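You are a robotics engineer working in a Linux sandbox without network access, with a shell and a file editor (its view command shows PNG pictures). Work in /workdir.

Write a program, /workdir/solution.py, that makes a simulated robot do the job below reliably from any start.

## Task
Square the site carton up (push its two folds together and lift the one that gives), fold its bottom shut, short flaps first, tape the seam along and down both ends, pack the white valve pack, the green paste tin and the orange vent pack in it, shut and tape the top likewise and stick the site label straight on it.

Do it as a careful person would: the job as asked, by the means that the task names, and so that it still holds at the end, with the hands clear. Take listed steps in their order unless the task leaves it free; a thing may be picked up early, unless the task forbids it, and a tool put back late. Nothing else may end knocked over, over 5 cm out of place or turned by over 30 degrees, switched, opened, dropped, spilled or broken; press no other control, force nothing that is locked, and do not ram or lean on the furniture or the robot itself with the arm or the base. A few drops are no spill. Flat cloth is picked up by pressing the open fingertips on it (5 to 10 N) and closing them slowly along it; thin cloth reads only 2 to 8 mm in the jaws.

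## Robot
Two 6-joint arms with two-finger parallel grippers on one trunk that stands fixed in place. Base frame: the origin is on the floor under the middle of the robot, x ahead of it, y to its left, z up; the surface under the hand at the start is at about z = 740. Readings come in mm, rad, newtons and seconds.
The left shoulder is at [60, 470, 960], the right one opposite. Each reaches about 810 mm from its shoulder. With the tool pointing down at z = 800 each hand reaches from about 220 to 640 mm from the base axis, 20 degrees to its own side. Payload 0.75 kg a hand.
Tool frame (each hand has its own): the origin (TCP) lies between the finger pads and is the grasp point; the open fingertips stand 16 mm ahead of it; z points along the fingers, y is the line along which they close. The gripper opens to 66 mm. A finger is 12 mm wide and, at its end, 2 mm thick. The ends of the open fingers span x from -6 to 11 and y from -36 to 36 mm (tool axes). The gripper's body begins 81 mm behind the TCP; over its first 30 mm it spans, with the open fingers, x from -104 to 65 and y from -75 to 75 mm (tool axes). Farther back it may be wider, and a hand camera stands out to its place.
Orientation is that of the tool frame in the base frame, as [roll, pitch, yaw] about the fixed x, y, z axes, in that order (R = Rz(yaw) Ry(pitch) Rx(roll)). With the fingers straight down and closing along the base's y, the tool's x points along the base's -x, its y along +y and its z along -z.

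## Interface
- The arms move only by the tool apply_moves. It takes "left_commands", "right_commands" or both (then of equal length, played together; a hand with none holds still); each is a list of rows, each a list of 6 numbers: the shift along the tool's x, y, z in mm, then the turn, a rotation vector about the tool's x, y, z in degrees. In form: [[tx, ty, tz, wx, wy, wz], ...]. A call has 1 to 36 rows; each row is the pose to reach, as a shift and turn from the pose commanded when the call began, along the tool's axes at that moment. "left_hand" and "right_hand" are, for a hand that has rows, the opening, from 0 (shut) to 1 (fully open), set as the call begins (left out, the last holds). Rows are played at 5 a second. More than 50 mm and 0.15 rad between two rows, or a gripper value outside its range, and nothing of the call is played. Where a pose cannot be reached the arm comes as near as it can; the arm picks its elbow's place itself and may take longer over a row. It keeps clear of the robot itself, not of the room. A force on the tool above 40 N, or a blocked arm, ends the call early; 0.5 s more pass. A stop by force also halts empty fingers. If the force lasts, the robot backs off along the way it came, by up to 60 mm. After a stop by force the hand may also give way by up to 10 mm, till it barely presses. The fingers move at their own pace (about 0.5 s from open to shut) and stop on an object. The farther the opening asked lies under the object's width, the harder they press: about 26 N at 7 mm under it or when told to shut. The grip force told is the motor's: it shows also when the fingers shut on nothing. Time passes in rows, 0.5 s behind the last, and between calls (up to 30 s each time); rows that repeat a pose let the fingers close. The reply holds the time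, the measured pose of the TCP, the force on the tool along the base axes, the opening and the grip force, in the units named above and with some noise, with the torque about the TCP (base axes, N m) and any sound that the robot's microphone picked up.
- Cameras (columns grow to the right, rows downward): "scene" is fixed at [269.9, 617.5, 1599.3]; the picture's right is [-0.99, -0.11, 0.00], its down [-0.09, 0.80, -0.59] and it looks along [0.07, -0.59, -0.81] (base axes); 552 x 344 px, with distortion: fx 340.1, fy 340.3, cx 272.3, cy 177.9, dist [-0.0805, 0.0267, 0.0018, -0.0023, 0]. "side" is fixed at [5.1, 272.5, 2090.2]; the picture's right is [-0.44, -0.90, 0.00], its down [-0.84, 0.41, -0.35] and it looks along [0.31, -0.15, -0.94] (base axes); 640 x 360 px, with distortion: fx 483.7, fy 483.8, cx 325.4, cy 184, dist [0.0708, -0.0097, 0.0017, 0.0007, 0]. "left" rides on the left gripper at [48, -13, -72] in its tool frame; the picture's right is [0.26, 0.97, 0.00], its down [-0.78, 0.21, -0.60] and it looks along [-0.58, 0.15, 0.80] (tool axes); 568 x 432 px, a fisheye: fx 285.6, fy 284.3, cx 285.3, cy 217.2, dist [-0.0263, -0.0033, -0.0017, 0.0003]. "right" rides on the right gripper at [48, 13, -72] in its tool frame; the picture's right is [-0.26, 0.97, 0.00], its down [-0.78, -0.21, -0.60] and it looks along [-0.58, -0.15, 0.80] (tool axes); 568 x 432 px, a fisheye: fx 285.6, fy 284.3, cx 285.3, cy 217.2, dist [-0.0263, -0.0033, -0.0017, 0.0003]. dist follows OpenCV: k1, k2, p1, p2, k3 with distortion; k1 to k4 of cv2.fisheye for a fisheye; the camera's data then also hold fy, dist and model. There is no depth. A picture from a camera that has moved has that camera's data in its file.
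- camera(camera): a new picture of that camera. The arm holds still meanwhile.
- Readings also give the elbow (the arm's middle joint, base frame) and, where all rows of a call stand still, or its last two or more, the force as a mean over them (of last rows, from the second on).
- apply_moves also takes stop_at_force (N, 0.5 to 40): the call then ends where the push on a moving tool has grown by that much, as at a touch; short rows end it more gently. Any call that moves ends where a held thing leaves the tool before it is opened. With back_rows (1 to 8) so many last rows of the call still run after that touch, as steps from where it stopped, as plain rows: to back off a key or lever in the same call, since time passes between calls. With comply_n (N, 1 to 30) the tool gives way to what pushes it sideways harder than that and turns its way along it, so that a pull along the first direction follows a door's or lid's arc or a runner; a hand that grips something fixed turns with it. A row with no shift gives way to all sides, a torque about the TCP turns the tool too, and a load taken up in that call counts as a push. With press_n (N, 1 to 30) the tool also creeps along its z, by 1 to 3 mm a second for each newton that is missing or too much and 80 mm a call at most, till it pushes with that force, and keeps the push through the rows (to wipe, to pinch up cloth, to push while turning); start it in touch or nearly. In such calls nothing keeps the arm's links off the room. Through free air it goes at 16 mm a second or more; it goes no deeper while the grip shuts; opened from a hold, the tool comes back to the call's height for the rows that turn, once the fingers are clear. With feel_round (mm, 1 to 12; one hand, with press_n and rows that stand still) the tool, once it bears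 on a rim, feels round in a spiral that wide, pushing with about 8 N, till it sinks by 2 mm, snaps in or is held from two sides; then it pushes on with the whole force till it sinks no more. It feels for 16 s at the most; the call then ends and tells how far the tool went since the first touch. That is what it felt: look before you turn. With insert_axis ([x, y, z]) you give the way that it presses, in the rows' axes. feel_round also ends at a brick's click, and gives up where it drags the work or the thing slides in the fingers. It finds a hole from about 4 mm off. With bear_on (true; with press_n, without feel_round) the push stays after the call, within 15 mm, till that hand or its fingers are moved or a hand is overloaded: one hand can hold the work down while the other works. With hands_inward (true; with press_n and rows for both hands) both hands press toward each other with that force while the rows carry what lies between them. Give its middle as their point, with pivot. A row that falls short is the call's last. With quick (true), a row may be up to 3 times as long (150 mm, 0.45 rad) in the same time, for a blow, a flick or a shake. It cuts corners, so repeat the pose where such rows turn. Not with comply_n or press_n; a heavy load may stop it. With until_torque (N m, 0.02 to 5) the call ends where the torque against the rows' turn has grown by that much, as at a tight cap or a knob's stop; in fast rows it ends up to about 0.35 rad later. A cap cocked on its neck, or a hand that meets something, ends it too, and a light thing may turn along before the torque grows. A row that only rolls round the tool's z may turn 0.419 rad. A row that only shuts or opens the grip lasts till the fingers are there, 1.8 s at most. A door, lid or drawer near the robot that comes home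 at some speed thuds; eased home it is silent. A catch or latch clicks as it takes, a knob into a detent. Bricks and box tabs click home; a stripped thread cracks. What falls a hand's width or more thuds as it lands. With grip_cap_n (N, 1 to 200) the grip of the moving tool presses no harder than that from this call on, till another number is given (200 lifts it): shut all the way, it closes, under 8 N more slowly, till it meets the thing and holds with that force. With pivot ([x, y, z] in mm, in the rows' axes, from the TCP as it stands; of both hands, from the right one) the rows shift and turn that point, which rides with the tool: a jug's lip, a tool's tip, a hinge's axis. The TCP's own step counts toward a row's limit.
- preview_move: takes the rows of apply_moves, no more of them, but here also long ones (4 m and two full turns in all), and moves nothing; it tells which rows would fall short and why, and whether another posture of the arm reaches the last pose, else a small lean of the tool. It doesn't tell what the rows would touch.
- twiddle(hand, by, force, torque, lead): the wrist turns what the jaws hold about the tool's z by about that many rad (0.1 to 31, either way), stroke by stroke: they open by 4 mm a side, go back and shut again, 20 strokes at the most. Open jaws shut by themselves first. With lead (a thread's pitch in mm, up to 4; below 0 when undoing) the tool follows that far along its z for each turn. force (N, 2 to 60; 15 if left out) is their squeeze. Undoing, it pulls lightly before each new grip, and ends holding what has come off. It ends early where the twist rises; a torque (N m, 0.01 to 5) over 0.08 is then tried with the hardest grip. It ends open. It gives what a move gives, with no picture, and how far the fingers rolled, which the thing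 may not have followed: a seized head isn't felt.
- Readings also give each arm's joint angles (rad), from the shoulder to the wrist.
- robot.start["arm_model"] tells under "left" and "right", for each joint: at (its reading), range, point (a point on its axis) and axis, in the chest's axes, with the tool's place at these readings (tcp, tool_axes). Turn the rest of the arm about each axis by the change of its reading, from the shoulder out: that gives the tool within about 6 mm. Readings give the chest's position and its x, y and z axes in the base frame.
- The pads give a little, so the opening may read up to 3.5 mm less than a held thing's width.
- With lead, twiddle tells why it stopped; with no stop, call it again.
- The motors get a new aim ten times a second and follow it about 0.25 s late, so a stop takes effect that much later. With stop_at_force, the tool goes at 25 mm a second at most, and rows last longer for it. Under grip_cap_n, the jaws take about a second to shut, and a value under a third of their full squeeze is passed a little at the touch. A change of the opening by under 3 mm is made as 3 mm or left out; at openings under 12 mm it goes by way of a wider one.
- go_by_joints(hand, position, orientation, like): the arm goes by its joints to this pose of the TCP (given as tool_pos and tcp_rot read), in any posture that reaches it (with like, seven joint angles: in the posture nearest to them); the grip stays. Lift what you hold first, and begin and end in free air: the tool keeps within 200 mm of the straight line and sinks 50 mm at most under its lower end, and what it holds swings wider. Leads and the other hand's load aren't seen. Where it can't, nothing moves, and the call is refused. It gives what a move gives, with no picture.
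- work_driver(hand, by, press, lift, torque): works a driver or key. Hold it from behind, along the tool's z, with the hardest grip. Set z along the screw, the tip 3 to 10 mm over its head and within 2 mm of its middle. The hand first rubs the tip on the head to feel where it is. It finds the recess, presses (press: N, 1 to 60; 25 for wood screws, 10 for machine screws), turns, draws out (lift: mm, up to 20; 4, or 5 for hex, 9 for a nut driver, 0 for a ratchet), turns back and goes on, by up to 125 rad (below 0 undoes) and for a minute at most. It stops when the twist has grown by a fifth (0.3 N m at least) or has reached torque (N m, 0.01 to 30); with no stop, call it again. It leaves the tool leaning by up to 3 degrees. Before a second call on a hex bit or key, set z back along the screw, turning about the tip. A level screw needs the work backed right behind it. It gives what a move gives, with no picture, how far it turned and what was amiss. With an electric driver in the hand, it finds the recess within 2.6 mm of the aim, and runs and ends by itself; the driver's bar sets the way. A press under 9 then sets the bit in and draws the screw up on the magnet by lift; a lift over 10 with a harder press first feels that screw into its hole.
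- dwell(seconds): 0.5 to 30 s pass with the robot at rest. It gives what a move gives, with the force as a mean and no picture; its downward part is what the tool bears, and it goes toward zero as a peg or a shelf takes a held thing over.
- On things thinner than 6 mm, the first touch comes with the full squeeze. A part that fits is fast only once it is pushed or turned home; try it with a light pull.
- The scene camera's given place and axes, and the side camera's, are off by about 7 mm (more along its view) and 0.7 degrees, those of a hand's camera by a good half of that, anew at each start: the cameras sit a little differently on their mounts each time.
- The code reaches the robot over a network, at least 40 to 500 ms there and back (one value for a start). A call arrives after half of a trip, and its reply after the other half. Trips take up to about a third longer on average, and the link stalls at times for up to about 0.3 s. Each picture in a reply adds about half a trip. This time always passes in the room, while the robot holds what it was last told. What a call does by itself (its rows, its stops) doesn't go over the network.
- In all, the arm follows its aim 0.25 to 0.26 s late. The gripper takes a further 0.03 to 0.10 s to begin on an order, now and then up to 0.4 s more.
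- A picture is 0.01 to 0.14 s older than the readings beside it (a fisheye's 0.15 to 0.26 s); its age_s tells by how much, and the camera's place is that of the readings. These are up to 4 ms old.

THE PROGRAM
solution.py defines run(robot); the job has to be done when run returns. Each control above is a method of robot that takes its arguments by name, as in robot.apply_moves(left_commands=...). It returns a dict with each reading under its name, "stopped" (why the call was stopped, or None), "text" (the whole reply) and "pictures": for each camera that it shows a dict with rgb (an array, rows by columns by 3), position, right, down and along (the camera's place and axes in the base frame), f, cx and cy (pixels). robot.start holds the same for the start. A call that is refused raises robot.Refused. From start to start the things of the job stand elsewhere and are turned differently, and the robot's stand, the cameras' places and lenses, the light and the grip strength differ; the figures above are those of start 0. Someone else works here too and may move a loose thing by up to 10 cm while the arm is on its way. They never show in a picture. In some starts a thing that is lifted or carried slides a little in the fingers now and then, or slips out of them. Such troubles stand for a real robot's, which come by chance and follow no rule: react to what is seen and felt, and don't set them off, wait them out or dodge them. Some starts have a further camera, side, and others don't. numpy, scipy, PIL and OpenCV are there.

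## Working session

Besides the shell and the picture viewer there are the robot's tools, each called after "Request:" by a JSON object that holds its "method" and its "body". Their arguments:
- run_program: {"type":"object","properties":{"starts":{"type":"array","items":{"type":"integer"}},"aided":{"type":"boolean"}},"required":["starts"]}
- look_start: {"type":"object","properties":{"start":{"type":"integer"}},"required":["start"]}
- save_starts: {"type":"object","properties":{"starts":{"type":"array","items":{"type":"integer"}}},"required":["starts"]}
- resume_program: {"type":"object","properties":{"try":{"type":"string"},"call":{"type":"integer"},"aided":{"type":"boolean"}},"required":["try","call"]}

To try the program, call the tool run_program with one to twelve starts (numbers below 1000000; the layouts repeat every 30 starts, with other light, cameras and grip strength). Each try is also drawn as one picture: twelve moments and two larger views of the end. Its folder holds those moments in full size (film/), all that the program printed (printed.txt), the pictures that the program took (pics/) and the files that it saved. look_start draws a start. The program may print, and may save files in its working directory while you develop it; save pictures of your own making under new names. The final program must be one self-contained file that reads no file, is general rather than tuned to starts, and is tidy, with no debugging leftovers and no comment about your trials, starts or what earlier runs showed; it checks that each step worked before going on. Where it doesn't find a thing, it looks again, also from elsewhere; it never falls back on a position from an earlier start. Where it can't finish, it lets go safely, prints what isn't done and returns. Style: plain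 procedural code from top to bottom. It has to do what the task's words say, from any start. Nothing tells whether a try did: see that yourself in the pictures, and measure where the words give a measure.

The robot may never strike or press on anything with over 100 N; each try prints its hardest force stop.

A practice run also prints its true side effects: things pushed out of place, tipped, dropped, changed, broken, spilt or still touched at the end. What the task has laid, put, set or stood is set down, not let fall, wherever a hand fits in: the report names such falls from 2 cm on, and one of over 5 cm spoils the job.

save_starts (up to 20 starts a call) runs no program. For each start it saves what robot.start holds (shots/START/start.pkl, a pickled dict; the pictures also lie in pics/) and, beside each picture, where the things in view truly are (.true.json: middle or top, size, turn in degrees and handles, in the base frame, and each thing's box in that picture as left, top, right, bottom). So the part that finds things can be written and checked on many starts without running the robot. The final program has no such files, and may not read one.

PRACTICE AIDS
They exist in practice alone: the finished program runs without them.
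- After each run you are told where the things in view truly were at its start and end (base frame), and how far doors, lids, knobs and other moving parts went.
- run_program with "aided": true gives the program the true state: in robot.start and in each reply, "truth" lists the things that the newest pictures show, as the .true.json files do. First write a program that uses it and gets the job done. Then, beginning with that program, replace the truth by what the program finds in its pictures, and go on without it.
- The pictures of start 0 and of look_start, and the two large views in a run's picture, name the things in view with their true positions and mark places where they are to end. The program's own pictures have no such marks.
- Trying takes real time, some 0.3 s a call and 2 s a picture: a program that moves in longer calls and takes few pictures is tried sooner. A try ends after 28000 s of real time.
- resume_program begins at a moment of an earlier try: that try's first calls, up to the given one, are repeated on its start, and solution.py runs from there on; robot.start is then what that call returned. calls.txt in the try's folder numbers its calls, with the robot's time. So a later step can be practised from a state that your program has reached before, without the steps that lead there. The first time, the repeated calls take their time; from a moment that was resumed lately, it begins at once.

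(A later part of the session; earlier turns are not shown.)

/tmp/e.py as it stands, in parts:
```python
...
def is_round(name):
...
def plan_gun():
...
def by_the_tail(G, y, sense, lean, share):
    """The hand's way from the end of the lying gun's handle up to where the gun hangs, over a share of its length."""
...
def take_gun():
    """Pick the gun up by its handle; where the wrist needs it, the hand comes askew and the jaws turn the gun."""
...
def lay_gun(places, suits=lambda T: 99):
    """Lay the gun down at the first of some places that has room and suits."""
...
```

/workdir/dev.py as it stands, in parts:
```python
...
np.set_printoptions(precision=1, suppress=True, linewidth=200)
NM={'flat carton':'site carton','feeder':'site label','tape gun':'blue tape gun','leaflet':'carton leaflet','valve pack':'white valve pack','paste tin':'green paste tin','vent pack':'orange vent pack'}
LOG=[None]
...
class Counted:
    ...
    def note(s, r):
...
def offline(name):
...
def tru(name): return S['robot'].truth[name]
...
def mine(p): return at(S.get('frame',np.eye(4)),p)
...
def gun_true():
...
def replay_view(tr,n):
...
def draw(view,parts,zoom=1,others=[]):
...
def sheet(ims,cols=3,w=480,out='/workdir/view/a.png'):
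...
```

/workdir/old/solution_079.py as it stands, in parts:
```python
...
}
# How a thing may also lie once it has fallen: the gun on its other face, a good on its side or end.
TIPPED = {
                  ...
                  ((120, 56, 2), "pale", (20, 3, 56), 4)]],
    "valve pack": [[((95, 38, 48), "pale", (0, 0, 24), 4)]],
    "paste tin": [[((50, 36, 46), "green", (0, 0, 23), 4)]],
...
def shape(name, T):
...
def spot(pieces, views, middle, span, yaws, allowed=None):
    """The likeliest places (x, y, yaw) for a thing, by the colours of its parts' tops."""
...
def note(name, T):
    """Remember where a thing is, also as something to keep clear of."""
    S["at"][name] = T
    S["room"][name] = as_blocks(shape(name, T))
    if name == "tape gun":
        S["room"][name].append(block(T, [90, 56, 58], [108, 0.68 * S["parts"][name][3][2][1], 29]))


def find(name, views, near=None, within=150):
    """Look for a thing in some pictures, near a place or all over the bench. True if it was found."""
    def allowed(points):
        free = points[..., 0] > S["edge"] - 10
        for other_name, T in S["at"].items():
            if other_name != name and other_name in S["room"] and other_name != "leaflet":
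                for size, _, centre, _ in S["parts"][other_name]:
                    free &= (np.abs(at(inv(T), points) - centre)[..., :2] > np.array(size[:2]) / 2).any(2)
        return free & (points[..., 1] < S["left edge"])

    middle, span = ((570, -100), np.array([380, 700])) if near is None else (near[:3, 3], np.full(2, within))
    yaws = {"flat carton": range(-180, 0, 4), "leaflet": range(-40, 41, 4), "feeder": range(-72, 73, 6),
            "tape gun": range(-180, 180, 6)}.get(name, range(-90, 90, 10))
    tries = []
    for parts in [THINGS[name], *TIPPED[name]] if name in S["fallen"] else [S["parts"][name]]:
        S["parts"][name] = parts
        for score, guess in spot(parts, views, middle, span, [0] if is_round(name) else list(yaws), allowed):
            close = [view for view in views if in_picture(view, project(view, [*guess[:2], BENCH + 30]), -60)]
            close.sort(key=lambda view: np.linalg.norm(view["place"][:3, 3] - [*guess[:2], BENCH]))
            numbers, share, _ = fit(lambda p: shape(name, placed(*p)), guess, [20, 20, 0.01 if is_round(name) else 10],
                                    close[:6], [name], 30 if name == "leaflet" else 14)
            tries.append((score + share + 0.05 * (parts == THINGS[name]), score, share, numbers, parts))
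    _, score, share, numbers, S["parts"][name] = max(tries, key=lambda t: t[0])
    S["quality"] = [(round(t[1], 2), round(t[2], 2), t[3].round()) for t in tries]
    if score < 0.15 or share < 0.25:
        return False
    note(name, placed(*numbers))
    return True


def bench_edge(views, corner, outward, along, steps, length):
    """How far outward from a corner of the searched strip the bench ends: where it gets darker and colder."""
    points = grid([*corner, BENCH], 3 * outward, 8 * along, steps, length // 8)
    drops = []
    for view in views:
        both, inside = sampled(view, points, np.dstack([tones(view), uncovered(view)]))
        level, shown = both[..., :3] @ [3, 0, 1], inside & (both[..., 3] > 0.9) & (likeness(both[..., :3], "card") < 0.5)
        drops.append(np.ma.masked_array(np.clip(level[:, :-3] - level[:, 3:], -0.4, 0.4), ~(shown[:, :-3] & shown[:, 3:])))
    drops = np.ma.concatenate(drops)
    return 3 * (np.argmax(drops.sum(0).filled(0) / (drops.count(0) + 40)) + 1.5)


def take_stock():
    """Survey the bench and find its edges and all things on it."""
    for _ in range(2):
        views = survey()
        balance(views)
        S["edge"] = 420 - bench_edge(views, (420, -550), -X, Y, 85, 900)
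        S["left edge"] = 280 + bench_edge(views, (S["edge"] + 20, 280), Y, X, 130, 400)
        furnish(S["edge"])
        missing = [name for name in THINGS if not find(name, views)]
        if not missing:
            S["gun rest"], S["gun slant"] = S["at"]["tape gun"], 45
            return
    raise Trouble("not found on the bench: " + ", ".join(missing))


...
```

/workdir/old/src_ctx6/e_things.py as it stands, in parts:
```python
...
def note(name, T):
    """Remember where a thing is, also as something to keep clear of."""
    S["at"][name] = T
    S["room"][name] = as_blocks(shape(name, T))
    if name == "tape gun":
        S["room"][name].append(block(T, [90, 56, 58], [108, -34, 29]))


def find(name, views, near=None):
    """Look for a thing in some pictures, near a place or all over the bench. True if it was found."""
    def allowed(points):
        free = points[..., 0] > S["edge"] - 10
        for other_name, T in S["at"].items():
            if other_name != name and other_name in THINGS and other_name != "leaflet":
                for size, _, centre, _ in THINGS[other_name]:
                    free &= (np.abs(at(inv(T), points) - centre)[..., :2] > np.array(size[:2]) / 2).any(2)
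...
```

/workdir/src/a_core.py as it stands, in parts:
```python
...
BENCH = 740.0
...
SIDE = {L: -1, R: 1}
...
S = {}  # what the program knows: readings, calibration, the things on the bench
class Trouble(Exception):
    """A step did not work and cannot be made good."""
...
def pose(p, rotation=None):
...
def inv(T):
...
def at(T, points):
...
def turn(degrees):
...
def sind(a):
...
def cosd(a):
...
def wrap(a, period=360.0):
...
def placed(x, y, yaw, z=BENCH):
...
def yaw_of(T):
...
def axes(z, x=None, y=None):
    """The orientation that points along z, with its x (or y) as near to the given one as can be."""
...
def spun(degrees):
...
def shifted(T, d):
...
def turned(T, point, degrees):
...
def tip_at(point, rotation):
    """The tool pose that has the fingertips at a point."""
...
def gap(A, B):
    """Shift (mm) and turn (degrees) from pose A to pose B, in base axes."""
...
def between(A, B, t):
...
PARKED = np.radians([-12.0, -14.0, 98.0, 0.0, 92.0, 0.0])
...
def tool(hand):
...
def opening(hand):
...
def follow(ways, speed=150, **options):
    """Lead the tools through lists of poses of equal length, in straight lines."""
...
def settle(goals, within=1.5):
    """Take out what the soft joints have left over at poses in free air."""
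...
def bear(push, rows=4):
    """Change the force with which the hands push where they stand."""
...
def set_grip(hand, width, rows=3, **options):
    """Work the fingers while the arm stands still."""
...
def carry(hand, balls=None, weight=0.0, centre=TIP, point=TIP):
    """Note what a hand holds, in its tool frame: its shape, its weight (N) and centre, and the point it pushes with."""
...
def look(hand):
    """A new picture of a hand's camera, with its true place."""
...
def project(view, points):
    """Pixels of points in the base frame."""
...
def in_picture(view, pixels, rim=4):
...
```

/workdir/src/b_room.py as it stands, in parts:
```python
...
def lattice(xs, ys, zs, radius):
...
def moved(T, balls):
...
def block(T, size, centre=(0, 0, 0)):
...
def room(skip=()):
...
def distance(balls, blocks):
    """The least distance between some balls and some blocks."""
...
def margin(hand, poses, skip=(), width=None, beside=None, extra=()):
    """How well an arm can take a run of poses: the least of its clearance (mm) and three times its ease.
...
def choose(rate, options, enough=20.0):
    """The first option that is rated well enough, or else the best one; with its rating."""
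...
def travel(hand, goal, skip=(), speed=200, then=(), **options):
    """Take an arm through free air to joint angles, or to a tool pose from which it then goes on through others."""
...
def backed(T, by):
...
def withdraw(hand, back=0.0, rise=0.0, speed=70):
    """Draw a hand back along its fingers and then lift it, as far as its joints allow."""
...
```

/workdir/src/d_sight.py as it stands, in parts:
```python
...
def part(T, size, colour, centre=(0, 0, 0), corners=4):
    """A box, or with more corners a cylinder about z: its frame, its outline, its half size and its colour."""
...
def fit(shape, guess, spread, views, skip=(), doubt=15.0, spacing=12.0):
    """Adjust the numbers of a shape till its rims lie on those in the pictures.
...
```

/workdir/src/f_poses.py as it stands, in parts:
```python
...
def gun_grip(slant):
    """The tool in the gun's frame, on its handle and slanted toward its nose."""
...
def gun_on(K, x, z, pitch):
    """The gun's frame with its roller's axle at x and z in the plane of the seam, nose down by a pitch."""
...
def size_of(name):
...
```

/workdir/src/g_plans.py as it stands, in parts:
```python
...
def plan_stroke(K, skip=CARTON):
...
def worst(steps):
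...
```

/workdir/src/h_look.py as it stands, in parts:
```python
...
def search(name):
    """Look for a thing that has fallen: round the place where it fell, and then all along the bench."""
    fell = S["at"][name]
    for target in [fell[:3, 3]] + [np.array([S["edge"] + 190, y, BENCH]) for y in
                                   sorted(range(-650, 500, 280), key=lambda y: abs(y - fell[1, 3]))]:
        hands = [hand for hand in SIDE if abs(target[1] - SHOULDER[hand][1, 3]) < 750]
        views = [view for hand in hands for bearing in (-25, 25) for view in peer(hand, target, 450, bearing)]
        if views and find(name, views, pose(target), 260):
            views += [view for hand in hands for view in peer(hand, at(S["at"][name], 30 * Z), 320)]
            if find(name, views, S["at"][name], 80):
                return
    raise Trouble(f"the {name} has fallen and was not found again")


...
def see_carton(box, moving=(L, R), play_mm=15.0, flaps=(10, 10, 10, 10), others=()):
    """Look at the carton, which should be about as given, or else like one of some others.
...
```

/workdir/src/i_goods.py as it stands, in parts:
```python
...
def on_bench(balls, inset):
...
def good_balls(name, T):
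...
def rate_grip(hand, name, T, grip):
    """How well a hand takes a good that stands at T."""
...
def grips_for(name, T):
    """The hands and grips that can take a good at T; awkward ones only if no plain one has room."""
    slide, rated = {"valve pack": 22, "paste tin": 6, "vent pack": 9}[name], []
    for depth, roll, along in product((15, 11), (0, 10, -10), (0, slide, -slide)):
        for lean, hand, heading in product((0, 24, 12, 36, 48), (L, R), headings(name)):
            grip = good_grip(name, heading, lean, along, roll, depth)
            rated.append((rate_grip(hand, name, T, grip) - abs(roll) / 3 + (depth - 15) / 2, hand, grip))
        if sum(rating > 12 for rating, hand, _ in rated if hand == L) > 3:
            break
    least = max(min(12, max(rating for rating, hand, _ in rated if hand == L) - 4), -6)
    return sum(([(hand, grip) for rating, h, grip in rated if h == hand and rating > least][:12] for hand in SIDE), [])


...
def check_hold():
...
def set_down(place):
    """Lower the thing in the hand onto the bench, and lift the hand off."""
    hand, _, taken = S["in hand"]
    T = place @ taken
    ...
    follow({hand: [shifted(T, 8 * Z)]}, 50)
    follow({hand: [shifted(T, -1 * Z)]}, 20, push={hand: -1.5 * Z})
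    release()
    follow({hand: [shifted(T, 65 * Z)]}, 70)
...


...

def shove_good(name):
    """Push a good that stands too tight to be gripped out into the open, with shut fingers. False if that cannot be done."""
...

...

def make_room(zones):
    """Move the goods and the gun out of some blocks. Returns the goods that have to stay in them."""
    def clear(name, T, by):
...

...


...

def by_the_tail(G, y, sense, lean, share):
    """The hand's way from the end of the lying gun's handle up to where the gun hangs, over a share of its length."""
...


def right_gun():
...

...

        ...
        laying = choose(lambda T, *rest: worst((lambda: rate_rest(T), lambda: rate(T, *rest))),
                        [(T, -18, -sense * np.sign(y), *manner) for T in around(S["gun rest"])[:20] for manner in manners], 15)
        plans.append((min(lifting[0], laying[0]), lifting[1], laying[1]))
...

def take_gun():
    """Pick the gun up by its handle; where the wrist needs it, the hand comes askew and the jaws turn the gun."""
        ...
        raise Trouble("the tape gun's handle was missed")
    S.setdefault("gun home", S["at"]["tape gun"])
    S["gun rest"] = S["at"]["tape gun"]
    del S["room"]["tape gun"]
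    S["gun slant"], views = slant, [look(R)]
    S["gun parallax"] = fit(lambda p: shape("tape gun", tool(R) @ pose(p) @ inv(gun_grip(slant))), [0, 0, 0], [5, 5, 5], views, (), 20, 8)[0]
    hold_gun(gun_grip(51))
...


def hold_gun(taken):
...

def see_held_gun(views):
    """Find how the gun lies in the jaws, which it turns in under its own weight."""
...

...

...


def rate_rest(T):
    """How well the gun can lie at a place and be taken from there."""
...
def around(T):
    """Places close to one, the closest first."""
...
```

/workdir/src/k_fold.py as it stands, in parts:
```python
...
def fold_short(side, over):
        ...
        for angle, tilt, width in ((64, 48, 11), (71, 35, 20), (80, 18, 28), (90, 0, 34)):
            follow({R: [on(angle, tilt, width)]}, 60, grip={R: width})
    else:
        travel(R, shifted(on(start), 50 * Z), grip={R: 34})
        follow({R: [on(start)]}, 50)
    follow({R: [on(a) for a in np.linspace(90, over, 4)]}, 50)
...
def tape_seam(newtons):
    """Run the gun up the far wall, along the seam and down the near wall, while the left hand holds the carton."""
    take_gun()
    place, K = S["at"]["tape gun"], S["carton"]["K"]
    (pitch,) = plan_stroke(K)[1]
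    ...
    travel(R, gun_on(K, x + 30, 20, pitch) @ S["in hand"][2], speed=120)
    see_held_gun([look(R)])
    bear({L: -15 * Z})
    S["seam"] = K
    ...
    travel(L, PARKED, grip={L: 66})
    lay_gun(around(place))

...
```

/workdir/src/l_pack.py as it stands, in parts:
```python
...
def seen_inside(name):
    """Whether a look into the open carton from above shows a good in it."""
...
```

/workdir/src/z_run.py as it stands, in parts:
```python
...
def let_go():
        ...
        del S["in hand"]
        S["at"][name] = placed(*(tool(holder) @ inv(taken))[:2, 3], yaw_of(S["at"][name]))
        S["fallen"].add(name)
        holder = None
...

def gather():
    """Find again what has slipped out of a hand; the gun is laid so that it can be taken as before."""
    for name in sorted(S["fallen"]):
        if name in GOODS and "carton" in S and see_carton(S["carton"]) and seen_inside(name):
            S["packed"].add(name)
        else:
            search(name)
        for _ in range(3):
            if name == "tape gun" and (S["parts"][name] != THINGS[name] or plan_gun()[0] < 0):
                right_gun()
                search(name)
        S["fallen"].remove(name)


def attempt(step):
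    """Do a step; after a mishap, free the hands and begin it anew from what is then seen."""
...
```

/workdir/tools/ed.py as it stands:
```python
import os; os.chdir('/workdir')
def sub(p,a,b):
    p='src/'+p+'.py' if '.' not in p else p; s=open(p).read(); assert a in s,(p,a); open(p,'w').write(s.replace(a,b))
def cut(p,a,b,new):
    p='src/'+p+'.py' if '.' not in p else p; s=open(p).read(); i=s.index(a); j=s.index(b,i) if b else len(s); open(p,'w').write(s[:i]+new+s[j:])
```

```bash
cd /workdir && grep -h "held gun False" runs/081_start21/log.txt runs/077_start16/log.txt | cut -c1-120; grep "Tape:" runs/081_start21/log.txt runs/081_start27/log.txt | cut -c1-120; grep -n "camera stick_label" runs/081_start2[017]/trace.txt | cut -c1-90; python3 - <<'E'
import pickle,cv2,sys,re
sys.path.insert(0,'/workdir')
from dev import *
def pic(tr,n): 
    r=pickle.load(open(f'/workdir/runs/{tr}/replies/{n}.pkl','rb'))[1]; return cv2.rotate(list(r['pictures'].values())[0]['rgb'][:,:,::-1].copy(),cv2.ROTATE_180)
def lab(tr): return [int(l.split()[0]) for l in open(f'/workdir/runs/{tr}/trace.txt') if 'camera stick_label' in l][-1]
sheet([pic('081_start27',291),pic('081_start27',697),pic('081_start27',748)]+[pic(t,lab(t)) for t in('081_start20','081_start21','081_start27')],3,420)
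E
```

```text
 362 held gun False off grip [ 0.  0.  0.  0. -6.  0.] roller err [-1.5 -1.7  0. ]
 758 held gun False off grip [ 0.  0.  0.  0. -6.  0.] roller err [ 2.   0.6 -4.8]
 367 held gun False off grip [ 0.  0.  0.  0. -6.  0.] roller err [ 7.  10.   0.4]
runs/081_start21/log.txt: 427 Tape: 227 mm along the seam, and down the ends 50 mm and 50 mm
runs/081_start21/log.txt: 820 Tape: 227 mm along the seam, and down the ends 50 mm and 50 mm
runs/081_start27/log.txt: 353 Tape: 227 mm along the seam, and down the ends 50 mm and 50 mm
runs/081_start27/log.txt: 863 Tape: 227 mm along the seam, and down the ends 50 mm and 50 mm
runs/081_start20/trace.txt:821:821 camera stick_label:70 left 
runs/081_start20/trace.txt:827:827 camera stick_label:75 left 
runs/081_start21/trace.txt:834:834 camera stick_label:70 left 
runs/081_start21/trace.txt:840:840 camera stick_label:75 left 
runs/081_start27/trace.txt:879:879 camera stick_label:70 left 
runs/081_start27/trace.txt:885:885 camera stick_label:75 left 
```

View /workdir/view/a.png

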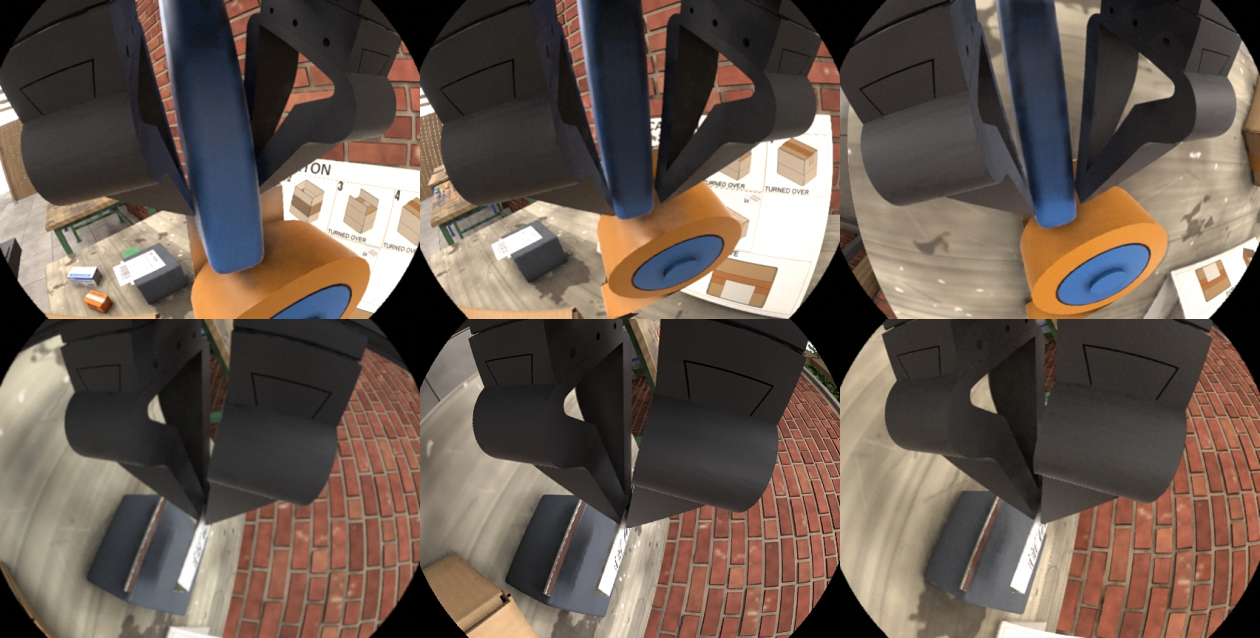

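```bash
cd /workdir && cat > /tmp/t.py <<'E'
import sys,time; sys.path.insert(0,'/workdir')
from dev import *
for tr,step,calls in (('081_start27',6,(291,341)),('081_start27',12,(697,748,757)),('081_start21',6,(362,)),('081_start21',12,(758,)),('077_start16',6,(367,))):
    offline(f"s{tr.split('start')[1]}_{step}"); S['room'].pop('tape gun',None); hold_gun(gun_grip(51))
    for c in calls:
        v=[replay_view(tr,c)]; taken=gun_grip(51); t0=time.time()
        varied=lambda p: shifted(turned(taken, taken[:3, 3], p[3:]), p[:3])
        def tries(gs,sp): return [fit(lambda p: shape("tape gun", tool(R) @ pose(S["gun parallax"]) @ inv(varied(p))), [a, 0, z, 0, d, 0], sp, v, (), 20, 8) for a,z,d in gs]
        near=max(tries(((0,0,0),(0,0,8),(0,0,-8),(-12,0,-8),(12,0,0)),[4, 0.5, 1.5, 1.5, 6, 0.7]),key=lambda t:t[1])
        far=sorted(tries(product((-24,-8,8),(0,14),(-25,-10,5,20)),[8, 0.5, 6, 1.5, 8, 0.7]),key=lambda t:-t[1])[:2]
        true=inv(gun_true())@tool(R)
        print(tr,c,'true',gap(taken,true)[[0,2,4]],'near %.2f'%near[1],near[0][[0,2,4]],*['far %.2f %s'%(f[1],f[0][[0,2,4]]) for f in far],'%.1fs'%(time.time()-t0))
E
python3 /tmp/t.py
```

```text
081_start27 291 true [2.2 0.2 5. ] near 0.44 [-0.6  0.2  5.9] far 0.40 [-14.3   0.9  -1. ] far 0.40 [-8.3  0.8  6.1] 0.7s
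081_start27 341 true [-2.8 -2.   0.1] near 0.74 [-5.3 -0.2  0. ] far 0.76 [-4.3 -0.7  0.2] far 0.76 [-4.3  0.5  1.3] 0.7s
081_start27 697 true [  2.7  28.6 -17.9] near 0.25 [ 0.3 -0.1  1.4] far 0.64 [  2.   18.4 -22.6] far 0.59 [ -4.   20.7 -22.1] 0.7s
081_start27 748 true [-0.3 25.8 -9.9] near 0.18 [  0.1   0.1 -11. ] far 0.74 [ -0.7  20.1 -14.4] far 0.71 [ -3.3  19.3 -15.2] 0.7s
081_start27 757 true [ 0.6 25.8 -7.2] near 0.50 [-12.1   0.5 -21.3] far 0.80 [ -2.4  16.3 -13.7] far 0.78 [ -3.7  18.6 -12.7] 0.6s
081_start21 362 true [-0.1 -1.   0.1] near 0.34 [-10.3   0.   -9.3] far 0.37 [-0.3 12.1  9. ] far 0.36 [-6.3  1.4  1.9] 0.6s
081_start21 758 true [-4.5 -0.3 -0.5] near 0.36 [-3.7 -0.1  1.9] far 0.38 [-22.3  -3.1 -16.6] far 0.37 [-17.   12.1  -3.7] 0.6s
077_start16 367 true [ 0.2  2.9 -1.9] near 0.40 [-1.2 -0.3 -1.4] far 0.44 [-2.8 12.6  6. ] far 0.43 [-2.2 -0.9 -2. ] 0.7s
```

```bash
cd /workdir && sed -n '/^def rim_points/,/^def carried/p' src/d_sight.py; grep -n "def outline" -A8 src/*.py | cut -d- -f3-; cat > /tmp/t.py <<'E'
import sys,time; sys.path.insert(0,'/workdir')
from dev import *
offline('s13_11'); S['room'].pop('tape gun',None); ims=[]
P=THINGS['tape gun']
for calls,rot in (((697,700,703),180),((719,722,725,728),-90)):
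    V=[replay_view('078_start13',c) for c in calls]; t=tru('blue tape gun'); print({k:t[k] for k in('centre','yaw','tilt','handles','size')})
    c=mine(t['centre']); h=mine(t['handles'][0])-c; best=[]
    for pitch in(0,-20):
      yaw=np.degrees(np.arctan2(-h[1],-h[0]))+(11 if rot==180 else 0)
      G0=pose(c,turn(yaw*Z)@turn(pitch*Y)@turn(rot*X))@pose(-29*Z)
      f=lambda p:G0@pose(p[:3],turn(p[3:]))
      n,sh,_=fit(lambda p:[part(f(p),*x) for x in P],np.zeros(6),[10]*6,V,['tape gun'],25,8); best.append((sh,f(n)))
    sh,G=max(best,key=lambda b:b[0]); E=inv(placed(*G[:2,3],yaw_of(G)))@G
    print('share',sh,G[:3,3],yaw_of(G),'rest',E[:3,3],Rotation.from_matrix(E[:3,:3]).as_euler('xyz',degrees=True))
    for v in V[-3:] if rot==180 else V[:3]:
        im=draw(v,[part(G,*x) for x in P],3); u=project(v,at(G,[[0,0,29]]))[0]*3; u=(np.array(im.shape[1::-1])-u).astype(int); im=cv2.copyMakeBorder(im,400,400,400,400,0); ims.append(im[u[1]+400-270:u[1]+400+270,u[0]+400-360:u[0]+400+360])
sheet(ims,3,420)
E
python3 /tmp/t.py
```

```text
def rim_points(parts, eye, spacing, only):
    """Points along the parts' rims as the eye sees them: part numbers, places and directions in each part."""
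    out = []
    for k in range(len(parts)) if only is None else [only]:
        T, ring, half, _ = parts[k]
        e = at(inv(T), eye)
        along = np.roll(ring, -1, 0) - ring
        facing = along[:, 1] * (e[0] - ring[:, 0]) > along[:, 0] * (e[1] - ring[:, 1])
        rims = [(np.r_[ring[i], z], np.r_[along[i], 0]) for z in (-half[2], half[2])
                for i in np.flatnonzero(facing != ((e[2] - z) * z > 0))]
        rims += [(np.r_[ring[i], -half[2]], 2 * half[2] * Z) for i in np.flatnonzero(facing != np.roll(facing, 1))]
        for start, way in rims:
            count = round(np.linalg.norm(way) / spacing + 0.2)
            out += [(k, *(start + way * (i + 0.5) / count), *way) for i in range(count)]
    out = np.array(out).reshape(-1, 7)
    return out[:, 0].astype(int), out[:, 1:4], out[:, 4:]


def carried(parts, index, local):
src/c_carton.py:52:def outline(parts, spacing=30.0):
    """Balls along the edges of some flat parts."""
    balls = []
    for T, _, half, _ in parts:
        steps = [np.linspace(-h, h, int(2 * h / spacing) + 2) if h > 5 else [0.0] for h in half]
        points = lattice(*steps, 2.0)
        balls.append(moved(T, points[(np.abs(points[:, :3]) > half - 1e-6).any(1)]))
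    return np.vstack(balls)
{'centre': [641.0, -488.0, 767.0], 'yaw': 117.0, 'tilt': 176, 'handles': [[668.0, -579.0, 761.0]], 'size': [307.0, 125.0, 58.0]}
share 0.5502008032128514 [ 642.4 -480.2  788.7] 116.15951421045992 rest [ 0.   0.  48.7] [174.4  -1.   -0. ]
{'centre': [573.0, -672.0, 789.0], 'yaw': 135.0, 'tilt': 90, 'handles': [[640.0, -738.0, 772.0]], 'size': [307.0, 125.0, 58.0]}
share 0.477124183006536 [ 594.8 -645.1  788.9] 135.91784450074655 rest [ 0.   0.  48.9] [-90.7 -21.9   0. ]
```

View /workdir/view/a.png

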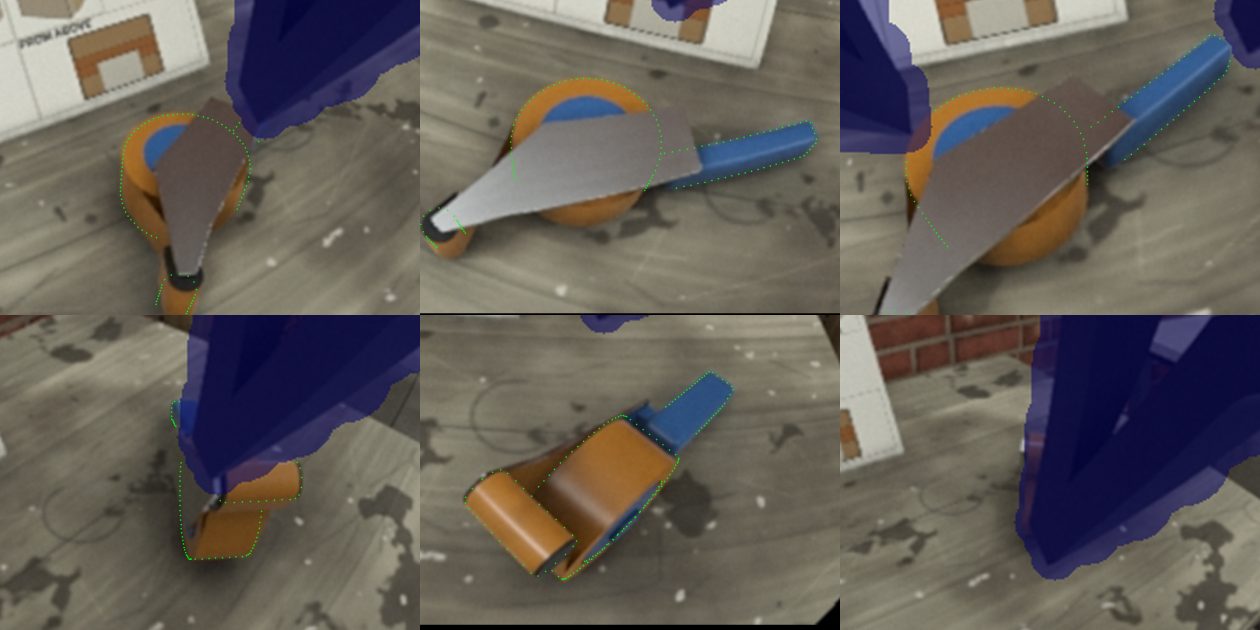

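```bash
cd /workdir && python3 - <<'E'
import sys; sys.path.insert(0,'tools')
from ed import *
cut('e_things','# How a thing may also lie','''    "valve pack": [[((95, 38, 48)''','''# How the gun may lie once it has fallen: on its proper face, on the other one, or on either edge.
GUN_LIES = [pose(height * Z, turn(pitch * Y) @ turn(roll * X))
            for height, pitch, roll in ((0, 0, 0), (51, -1, 176), (49, -22, -90), (46, -7, 90))]
# The goods on their sides or ends.
TIPPED = {
''')
sub('e_things','''        S["room"][name].append(block(T, [90, 56, 58], [108, 0.68 * S["parts"][name][3][2][1], 29]))
''','''        S["room"][name].append(block(T, [90, 56, 58], [108, -34, 29]))
    if name == "feeder":
        S["room"][name] = [block(T, [116, 78, 36], [0, 0, 58]), block(T, [118, 120, 74], [26, 0, 37])]


def boxed(pieces, lie):
    """The parts of a thing that lies turned over, as upright ones of the same extent."""
    return [(np.sqrt(lie[:3, :3] ** 2 @ np.square(size)), colour, at(lie, centre), corners if abs(lie[2, 2]) > 0.9 else 4)
            for size, colour, centre, corners in pieces if lie[2, 2] > 0.9 or min(size[:1] + size[2:]) > 25]
''')
cut('e_things','''    tries = []
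    for parts in''','def bench_edge','''    manners, tries = [(S["parts"][name], np.eye(4))], []
    if name in S["fallen"]:
        manners = product([THINGS[name], *TIPPED.get(name, [])], GUN_LIES if name == "tape gun" else [np.eye(4)])
    for k, (parts, lie) in enumerate(manners):
        S["parts"][name] = parts
        for score, guess in spot(boxed(parts, lie), views, middle, span, [0] if is_round(name) else list(yaws), allowed):
            close = [view for view in views if in_picture(view, project(view, [*guess[:2], BENCH + 30]), -60)]
            close.sort(key=lambda view: np.linalg.norm(view["place"][:3, 3] - [*guess[:2], BENCH]))
            numbers, share, _ = fit(lambda p: shape(name, placed(*p) @ lie), guess, [20, 20, 0.01 if is_round(name) else 10],
                                    close[:6], [name], 30 if name == "leaflet" else 14)
            tries.append((score + share + 0.05 * (k == 0), score, share, placed(*numbers) @ lie, parts))
    _, score, share, T, S["parts"][name] = max(tries, key=lambda t: t[0])
    S["quality"] = [(round(t[1], 2), round(t[2], 2), t[3][:2, 3].round(), round(yaw_of(t[3])), t[3][2, 1:3].round()) for t in sorted(tries, key=lambda t: -t[0])[:3]]
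    if score < 0.15 or share < 0.25:
        return False
    note(name, T)
    return True


''')
# goods
sub('i_goods',"if hand == L) - 4), -6)","if hand == L) - 4), 3)")
cut('i_goods','def shove_good(name):','def make_room','''def plan_shove(name, point, way, by):
    """A hand and its poses to push a thing some mm along a way with shut fingers, from a point on its side on."""
    def poses(heading, lean, spin):
        start = tip_at(point - 24 * way, turn(heading * Z) @ axes([sind(lean), 0, -cosd(lean)], x=-X) @ turn(spin * Z))
        return [backed(start, 70), start, shifted(start, (by + 18) * way), shifted(start, by * way)]

    def rate(hand, *option):
        return worst((lambda: margin(hand, poses(*option)[:2], ("bench",), 0),
                      lambda: margin(hand, poses(*option)[1:], ("bench", name), 0)))

    rating, (hand, *option) = choose(rate, product(SIDE, range(-90, 91, 30), (20, 35, 48), (0, 90, -90)), 7)
    return rating, hand, poses(*option)


def shove(name, hand, poses):
    travel(hand, poses[0], then=poses, grip={hand: 0})
    settle({hand: poses[0]})
    follow({hand: poses[1:]}, 30)
    note(name, shifted(S["at"][name], (poses[-1] - poses[1])[:3, 3]))
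    withdraw(hand, 70, 40)
    set_grip(hand, 66, 1)


def shove_good(name):
    """Push a good that stands too tight to be gripped out into the open. False if that cannot be done."""
    T, things = S["at"][name], room(("bench", "stand", name))
    keep = min(4, distance(good_balls(name, T), things) - 3)
    for by, side in product((30, 55, 80, 110), range(0, 360, 30 if is_round(name) else 90)):
        way = T[:3, :3] @ turn(side * Z) @ X
        places = [shifted(T, d * way) for d in np.linspace(0, by, 7)]
        swept = np.vstack([good_balls(name, place) for place in places])
        if on_bench(swept, 0) and distance(swept, things) > keep:
            rating, *plan = plan_shove(name, T[:3, 3] - size_of(name)[side // 90 % 2] / 2 * way + 12 * Z, way, by)
            if rating > 2 and any(rate_grip(hand, name, places[-1], grip) > 10 for hand, grip in grips_for(name, places[-1])):
                shove(name, *plan)
                return True
    return False


''')
sub('i_goods','''    follow({hand: [shifted(T, -1 * Z)]}, 20, push={hand: -1.5 * Z})
''','''    if (tool(hand) - T)[2, 3] < 14:
        follow({hand: [shifted(T, -1 * Z)]}, 20, push={hand: -1.5 * Z})
''')
# gun
cut('i_goods','def by_the_tail','def take_gun','''def by_the_tail(G, sense, lean, share):
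    """The hand's way from the end of the lying gun's handle up to where the gun hangs, over a share of its length."""
    foot = placed(*at(G, [-128, -18, 29])[:2], yaw_of(G))
    rotation = axes([sind(lean), 0, -cosd(lean)], y=sense * np.sign(G[2, 2]) * Y)
    arc = [(280 * share * (1 - cosd(a)), 23 + 257 * sind(a)) for a in range(0, 91, 15)] + [(20 + 280 * share, 315)]
    return [foot @ pose([x, 0, z], rotation) for x, z in arc]


def dangling(A, B, laps):
    """The hand's way between two poses with the gun hanging from it: the line of its jaws stays level."""
    spin = wrap(yaw_of(B @ spun(90 * Z)) - yaw_of(A @ spun(90 * Z))) + 360 * laps
    poses = [between(A, turned(B, B[:3, 3], -spin * Z), t) for t in np.linspace(0, 1, 9)]
    return [turned(T, T[:3, 3], spin * k / 8 * Z) for k, T in enumerate(poses)]


def plan_trailing(G):
    """A hand and its ways to lift the gun by the tail, carry it and trail it down as nearly as can be as it lay at rest."""
    things, skip = room(("bench", "stand", "tape gun")), ("bench", "tape gun")

    def ways(hand, T, sense):
        options = [by_the_tail(T, sense, *manner) for manner in product((0, 15, -15, 30, -30, 42, -42), (0.5, 0.2, 0.8))]
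        return [way for way in options if margin(hand, way, skip, 54) > 3][:4]

    ups = {(hand, sense): ways(hand, G, sense) for hand, sense in product((R, L), (1, -1))}
    places = [turned(T, T[:3, 3], spin * Z) for spin in (0, 40, -40, 90, -90, 180) for T in around(S["gun rest"])[:12:2]]
    for place, (hand, sense) in product(places + [placed(x, -60, 15) for x in (560, 480)], ups):
        if ups[hand, sense] and on_bench(moved(place, GUN_BALLS[7:]), 10) and distance(moved(place, GUN_BALLS), things) > 15:
            for down, up, laps in product(ways(hand, place, sense), ups[hand, sense], (0, 1, -1)):
                across = dangling(up[-1], down[-1], laps)
                hanging = np.vstack([moved(pose(T[:3, 3]), lattice([0], [0], [-130, -240], 65)) for T in across])
                if margin(hand, across, skip, 54) > 3 and distance(hanging, things) > 0:
                    return hand, up, across, down[::-1], place
    raise Trouble("the tape gun lies where it cannot be taken")


def trail_gun():
    """Lift a gun that lies badly by the end of its handle, so that it swings down, and trail it onto its proper face."""
    hand, up, across, down, place = plan_trailing(S["at"]["tape gun"])
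    travel(hand, shifted(up[0], 70 * Z), then=up + down, grip={hand: 54})
    follow({hand: up[:1]}, 50)
    settle({hand: up[0]})
    if abs(set_grip(hand, 0, 8, grip_cap_n=10) - 22) > 4:
        raise Trouble("the tape gun's handle was missed")
    carry(hand, np.zeros((0, 4)), 4.0)
    follow({hand: up[1:]}, 60)
    follow({hand: across[1:]}, 80)
    follow({hand: down[1:]}, 50)
    set_grip(hand, 54, grip_cap_n=200)
    carry(hand)
    note("tape gun", place)
    withdraw(hand, 0, 70)


def recover_gun():
    """Find the gun where it has fallen, and lay it so that it is out of the way and can be taken as before."""
    for _ in range(6):
        G = search("tape gun")
        if abs(G[2, 2]) < 0.5:
            rating, *plan = plan_shove("tape gun", at(G, [34, 8, 54]) + 36 * Z, -G[:3, 2], 50)
            if rating < 0:
                break
            shove("tape gun", *plan)
        elif G[2, 2] < 0 or plan_gun()[0] < 0:
            trail_gun()
        else:
            S["fallen"].remove("tape gun")
            if np.hypot(*(G - S["gun rest"])[:2, 3]) > 60:
                take_gun()
                lay_gun(around(S["gun rest"]))
            return
    raise Trouble("the tape gun could not be laid right")


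''')
sub('i_goods','''    S.setdefault("gun home", S["at"]["tape gun"])
    S["gun rest"] = S["at"]["tape gun"]
''','')
sub('e_things','''            S["gun rest"], S["gun slant"] = S["at"]["tape gun"], 45
''','''            S["gun home"] = S["gun rest"] = S["at"]["tape gun"]
''')
cut('i_goods','def see_held_gun','def rate_rest','''def see_held_gun():
    """Find how the gun lies in the jaws, which it turns in under its own weight. False if it has slid too far to work with."""
    check_hold()
    taken, views = S["in hand"][2], [look(R)]

    def varied(p):
        return shifted(turned(taken, taken[:3, 3], p[3:]), p[:3])

    def best(guesses, spread):
        tries = [fit(lambda p: shape("tape gun", tool(R) @ pose(S["gun parallax"]) @ inv(varied(p))),
                     [along, 0, out, 0, droop, 0], spread, views, (), 20, 8) for along, out, droop in guesses]
        return max(tries, key=lambda t: t[1] - 0.002 * np.linalg.norm(t[0]))[:2]

    near = best(((0, 0, 0), (0, 0, 8), (0, 0, -8), (-12, 0, -8), (12, 0, 0)), [4, 0.5, 1.5, 1.5, 6, 0.7])
    far = best(product((-24, -8, 8), (0, 14), (-25, -10, 5, 20)), [8, 0.5, 6, 1.5, 8, 0.7])
    numbers, share = far if far[1] > max(near[1] + 0.12, 0.48) else near
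    if share > 0.4:
        hold_gun(varied(numbers))
    off = gap(gun_grip(51), S["in hand"][2])
    return abs(off[2]) < 8 and abs(off[4]) < 14


''')
sub('i_goods','''    see_held_gun([look(R)])
    S["in hand"]''','''    see_held_gun()
    S["gun rest"] = place
    S["in hand"]''')
cut('k_fold','''    take_gun()
    place, K''','''    bear({L: -15 * Z})''','''    K, x, z = S["carton"]["K"], LENGTH / 2 + 12.5, HEIGHT / 2 + 12.5
    for _ in range(3):
        take_gun()
        (pitch,) = plan_stroke(K)[1]
        travel(R, gun_on(K, x + 30, 20, pitch) @ S["in hand"][2], speed=120)
        if see_held_gun():
            break
        lay_gun(around(S["gun rest"]))
    else:
        raise Trouble("the tape gun slides in the fingers")
''')
sub('k_fold','lay_gun(around(place))','lay_gun(around(S["gun rest"]))')
sub('k_fold','''            follow({R: [on(angle, tilt, width)]}, 60, grip={R: width})
''','''            follow({R: [on(angle, tilt, width)]}, 60, grip={R: width})
        if opening(R) > 36:
            raise Trouble("the short flap has jammed between the fingers")
''')
sub('h_look','''            if find(name, views, S["at"][name], 80):
                return
''','''            if find(name, views, S["at"][name], 80):
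                return S["at"][name]
''')
cut('z_run','def gather','def attempt','''def gather():
    """Find again what has slipped out of a hand."""
    for name in sorted(S["fallen"] & set(GOODS)):
        if "carton" in S and see_carton(S["carton"]) and seen_inside(name):
            S["packed"].add(name)
        else:
            search(name)
        S["fallen"].remove(name)
    if "tape gun" in S["fallen"]:
        recover_gun()


''')
sub('z_run','''        S["at"][name] = placed(*(tool(holder) @ inv(taken))[:2, 3], yaw_of(S["at"][name]))
''','''        S["at"][name] = placed(*(tool(holder) @ inv(taken))[:2, 3], 0)
''')
E
grep -n "def yaw_of" -A3 src/a_core.py; grep -n "def gap" -A4 src/a_core.py;  grep -n "def carry" -A8 src/a_core.py; grep -n "def wrap" -A3 src/a_core.py
cat > /tmp/t.py <<'E'
import sys,time; sys.path.insert(0,'/workdir')
from dev import *
offline('s13_11'); S['gun rest']=S['at']['tape gun']; S['room'].pop('tape gun',None); S['fallen']={'tape gun'}
for calls,near in (((697,700),(600,-400)),((697,700,703),(640,-480)),((719,722),(555,-515)),((719,722,725),(590,-640)),((728,731),(450,-650))):
    V=[replay_view('078_start13',c) for c in calls]; t=time.time(); print(calls,find('tape gun',V,pose([*near,740]),260),S['quality'],'%.0fs'%(time.time()-t)); S['room'].pop('tape gun',None)
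rng=np.random.default_rng(0)
for name in ('s13_11','s20_5','s23_11'):
  S.clear(); offline(name); S['gun rest']=S['at']['tape gun']; S['aim'][L]=PARKED; out=[]; t=time.time()
  while len(out)<60:
    k=len(out)%3; G=placed(rng.uniform(320,680),rng.uniform(-720,-250),rng.uniform(-180,180))@GUN_LIES[k]; b=moved(G,GUN_BALLS)
    if not on_bench(b[7:],0) or distance(b,room(('bench','stand','tape gun')))<0: continue
    note('tape gun',G)
    if k==2: r='P' if plan_shove("tape gun", at(G, [34, 8, 54]) + 36 * Z, -G[:3, 2], 50)[0]>=0 else 'x'
    elif k==0 and plan_gun()[0]>=0: r='T'
    else:
        try: p=plan_trailing(G); r='H' if abs(wrap(yaw_of(p[-1])-yaw_of(S['gun rest'])))<20 else 'h'
        except Trouble: r='x'
    if r=='x': print('   x',k,G[:2,3].round(),round(yaw_of(G)),'tail',at(G,[-128,-18,29])[:2].round(),end=';')
    out.append(r)
  print('\n',name,[''.join(sorted(out[k::3])) for k in range(3)],'%.0fs'%(time.time()-t))
E
timeout 550 python3 /tmp/t.py
```

```text
83:def yaw_of(T):
84-    return np.degrees(np.arctan2(T[1, 0], T[0, 0]))
85-
86-
113:def gap(A, B):
114-    """Shift (mm) and turn (degrees) from pose A to pose B, in base axes."""
115-    return np.r_[B[:3, 3] - A[:3, 3], angles(B[:3, :3] @ A[:3, :3].T)]
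116-
117-
356:def carry(hand, balls=None, weight=0.0, centre=TIP, point=TIP):
357-    """Note what a hand holds, in its tool frame: its shape, its weight (N) and centre, and the point it pushes with."""
358-    S["held"][hand], S["load"][hand], S["point"][hand] = balls, (weight, centre), point
359-
360-
361-def begin(robot):
362-    S.update(robot=robot, shoulder=dict(SHOULDER), mishaps=0, doubts=[], parts=dict(THINGS), fallen=set(), packed=set())
363-    S.update({name: {} for name in ("read", "command", "aim", "push", "offset", "drag", "held", "load", "point",
364-                                    "mount", "told_mount", "white", "at", "room")})
75:def wrap(a, period=360.0):
76-    return (a + period / 2) % period - period / 2
77-
78-
(697, 700) True [(np.float64(0.4), np.float64(0.48), array([ 642., -480.]), 117, array([ 0., -1.])), (np.float64(0.4), np.float64(0.22), array([ 603., -499.]), 119, array([1., 0.])), (np.float64(0.37), np.float64(0.14), array([ 694., -654.]), -64, array([ 0., -1.]))] 1s
(697, 700, 703) True [(np.float64(0.39), np.float64(0.5), array([ 641., -480.]), 116, array([ 0., -1.])), (np.float64(0.42), np.float64(0.25), array([ 602., -500.]), 119, array([1., 0.])), (np.float64(0.37), np.float64(0.24), array([ 686., -658.]), -68, array([ 0., -1.]))] 1s
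(719, 722) True [(np.float64(0.47), np.float64(0.41), array([ 594., -645.]), 136, array([-1.,  0.])), (np.float64(0.57), np.float64(0.19), array([ 579., -626.]), 135, array([-1.,  0.])), (np.float64(0.46), np.float64(0.25), array([ 553., -685.]), 136, array([1., 0.]))] 1s
(719, 722, 725) True [(np.float64(0.48), np.float64(0.42), array([ 594., -645.]), 136, array([-1.,  0.])), (np.float64(0.56), np.float64(0.18), array([ 577., -622.]), 135, array([-1.,  0.])), (np.float64(0.47), np.float64(0.21), array([ 553., -685.]), 136, array([1., 0.]))] 1s
(728, 731) True [(np.float64(0.35), np.float64(0.5), array([ 595., -646.]), 136, array([-1.,  0.])), (np.float64(0.29), np.float64(0.49), array([ 595., -646.]), 136, array([-1.,  0.])), (np.float64(0.34), np.float64(0.3), array([ 553., -685.]), 136, array([1., 0.]))] 1s
   x 1 [ 656. -666.] 82 tail [ 623. -790.];   x 1 [ 609. -286.] -84 tail [ 612. -158.];   x 1 [ 640. -614.] -135 tail [ 741. -535.];   x 0 [ 678. -572.] -114 tail [ 714. -447.];
 s13_11 ['HHHHHHHHTTTTTTTTTThx', 'HHHHHHHHHHHHHHHHHxxx', 'PPPPPPPPPPPPPPPPPPPP'] 4s
   x 1 [ 657. -538.] -121 tail [ 736. -436.];   x 1 [ 502. -337.] -102 tail [ 544. -215.];   x 0 [ 474. -324.] -151 tail [ 577. -245.];
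 s20_5 ['HHTTTTTTTTTTTTTTTTTx', 'HHHHHHHHHHHHHHHHHHxx', 'PPPPPPPPPPPPPPPPPPPP'] 3s
   x 0 [ 642. -640.] -126 tail [ 703. -526.];   x 1 [ 627. -302.] -153 tail [ 747. -258.];   x 2 [ 662. -706.] -156 tail [ 789. -682.];   x 1 [ 630. -302.] 4 tail [ 502. -294.];   x 0 [ 659. -343.] -136 tail [ 739. -241.];   x 1 [ 624. -568.] -124 tail [ 709. -472.];   x 2 [ 677. -288.] -76 tail [ 674. -159.];   x 0 [ 613. -678.] 149 tail [ 732. -729.];   x 1 [ 466. -311.] -22 tail [ 354. -249.];
 s23_11 ['HHTTTTTTTTTTTTTTTxxx', 'HHHHHHHHHHHHHHhhxxxx', 'PPPPPPPPPPPPPPPPPPxx'] 6s
```

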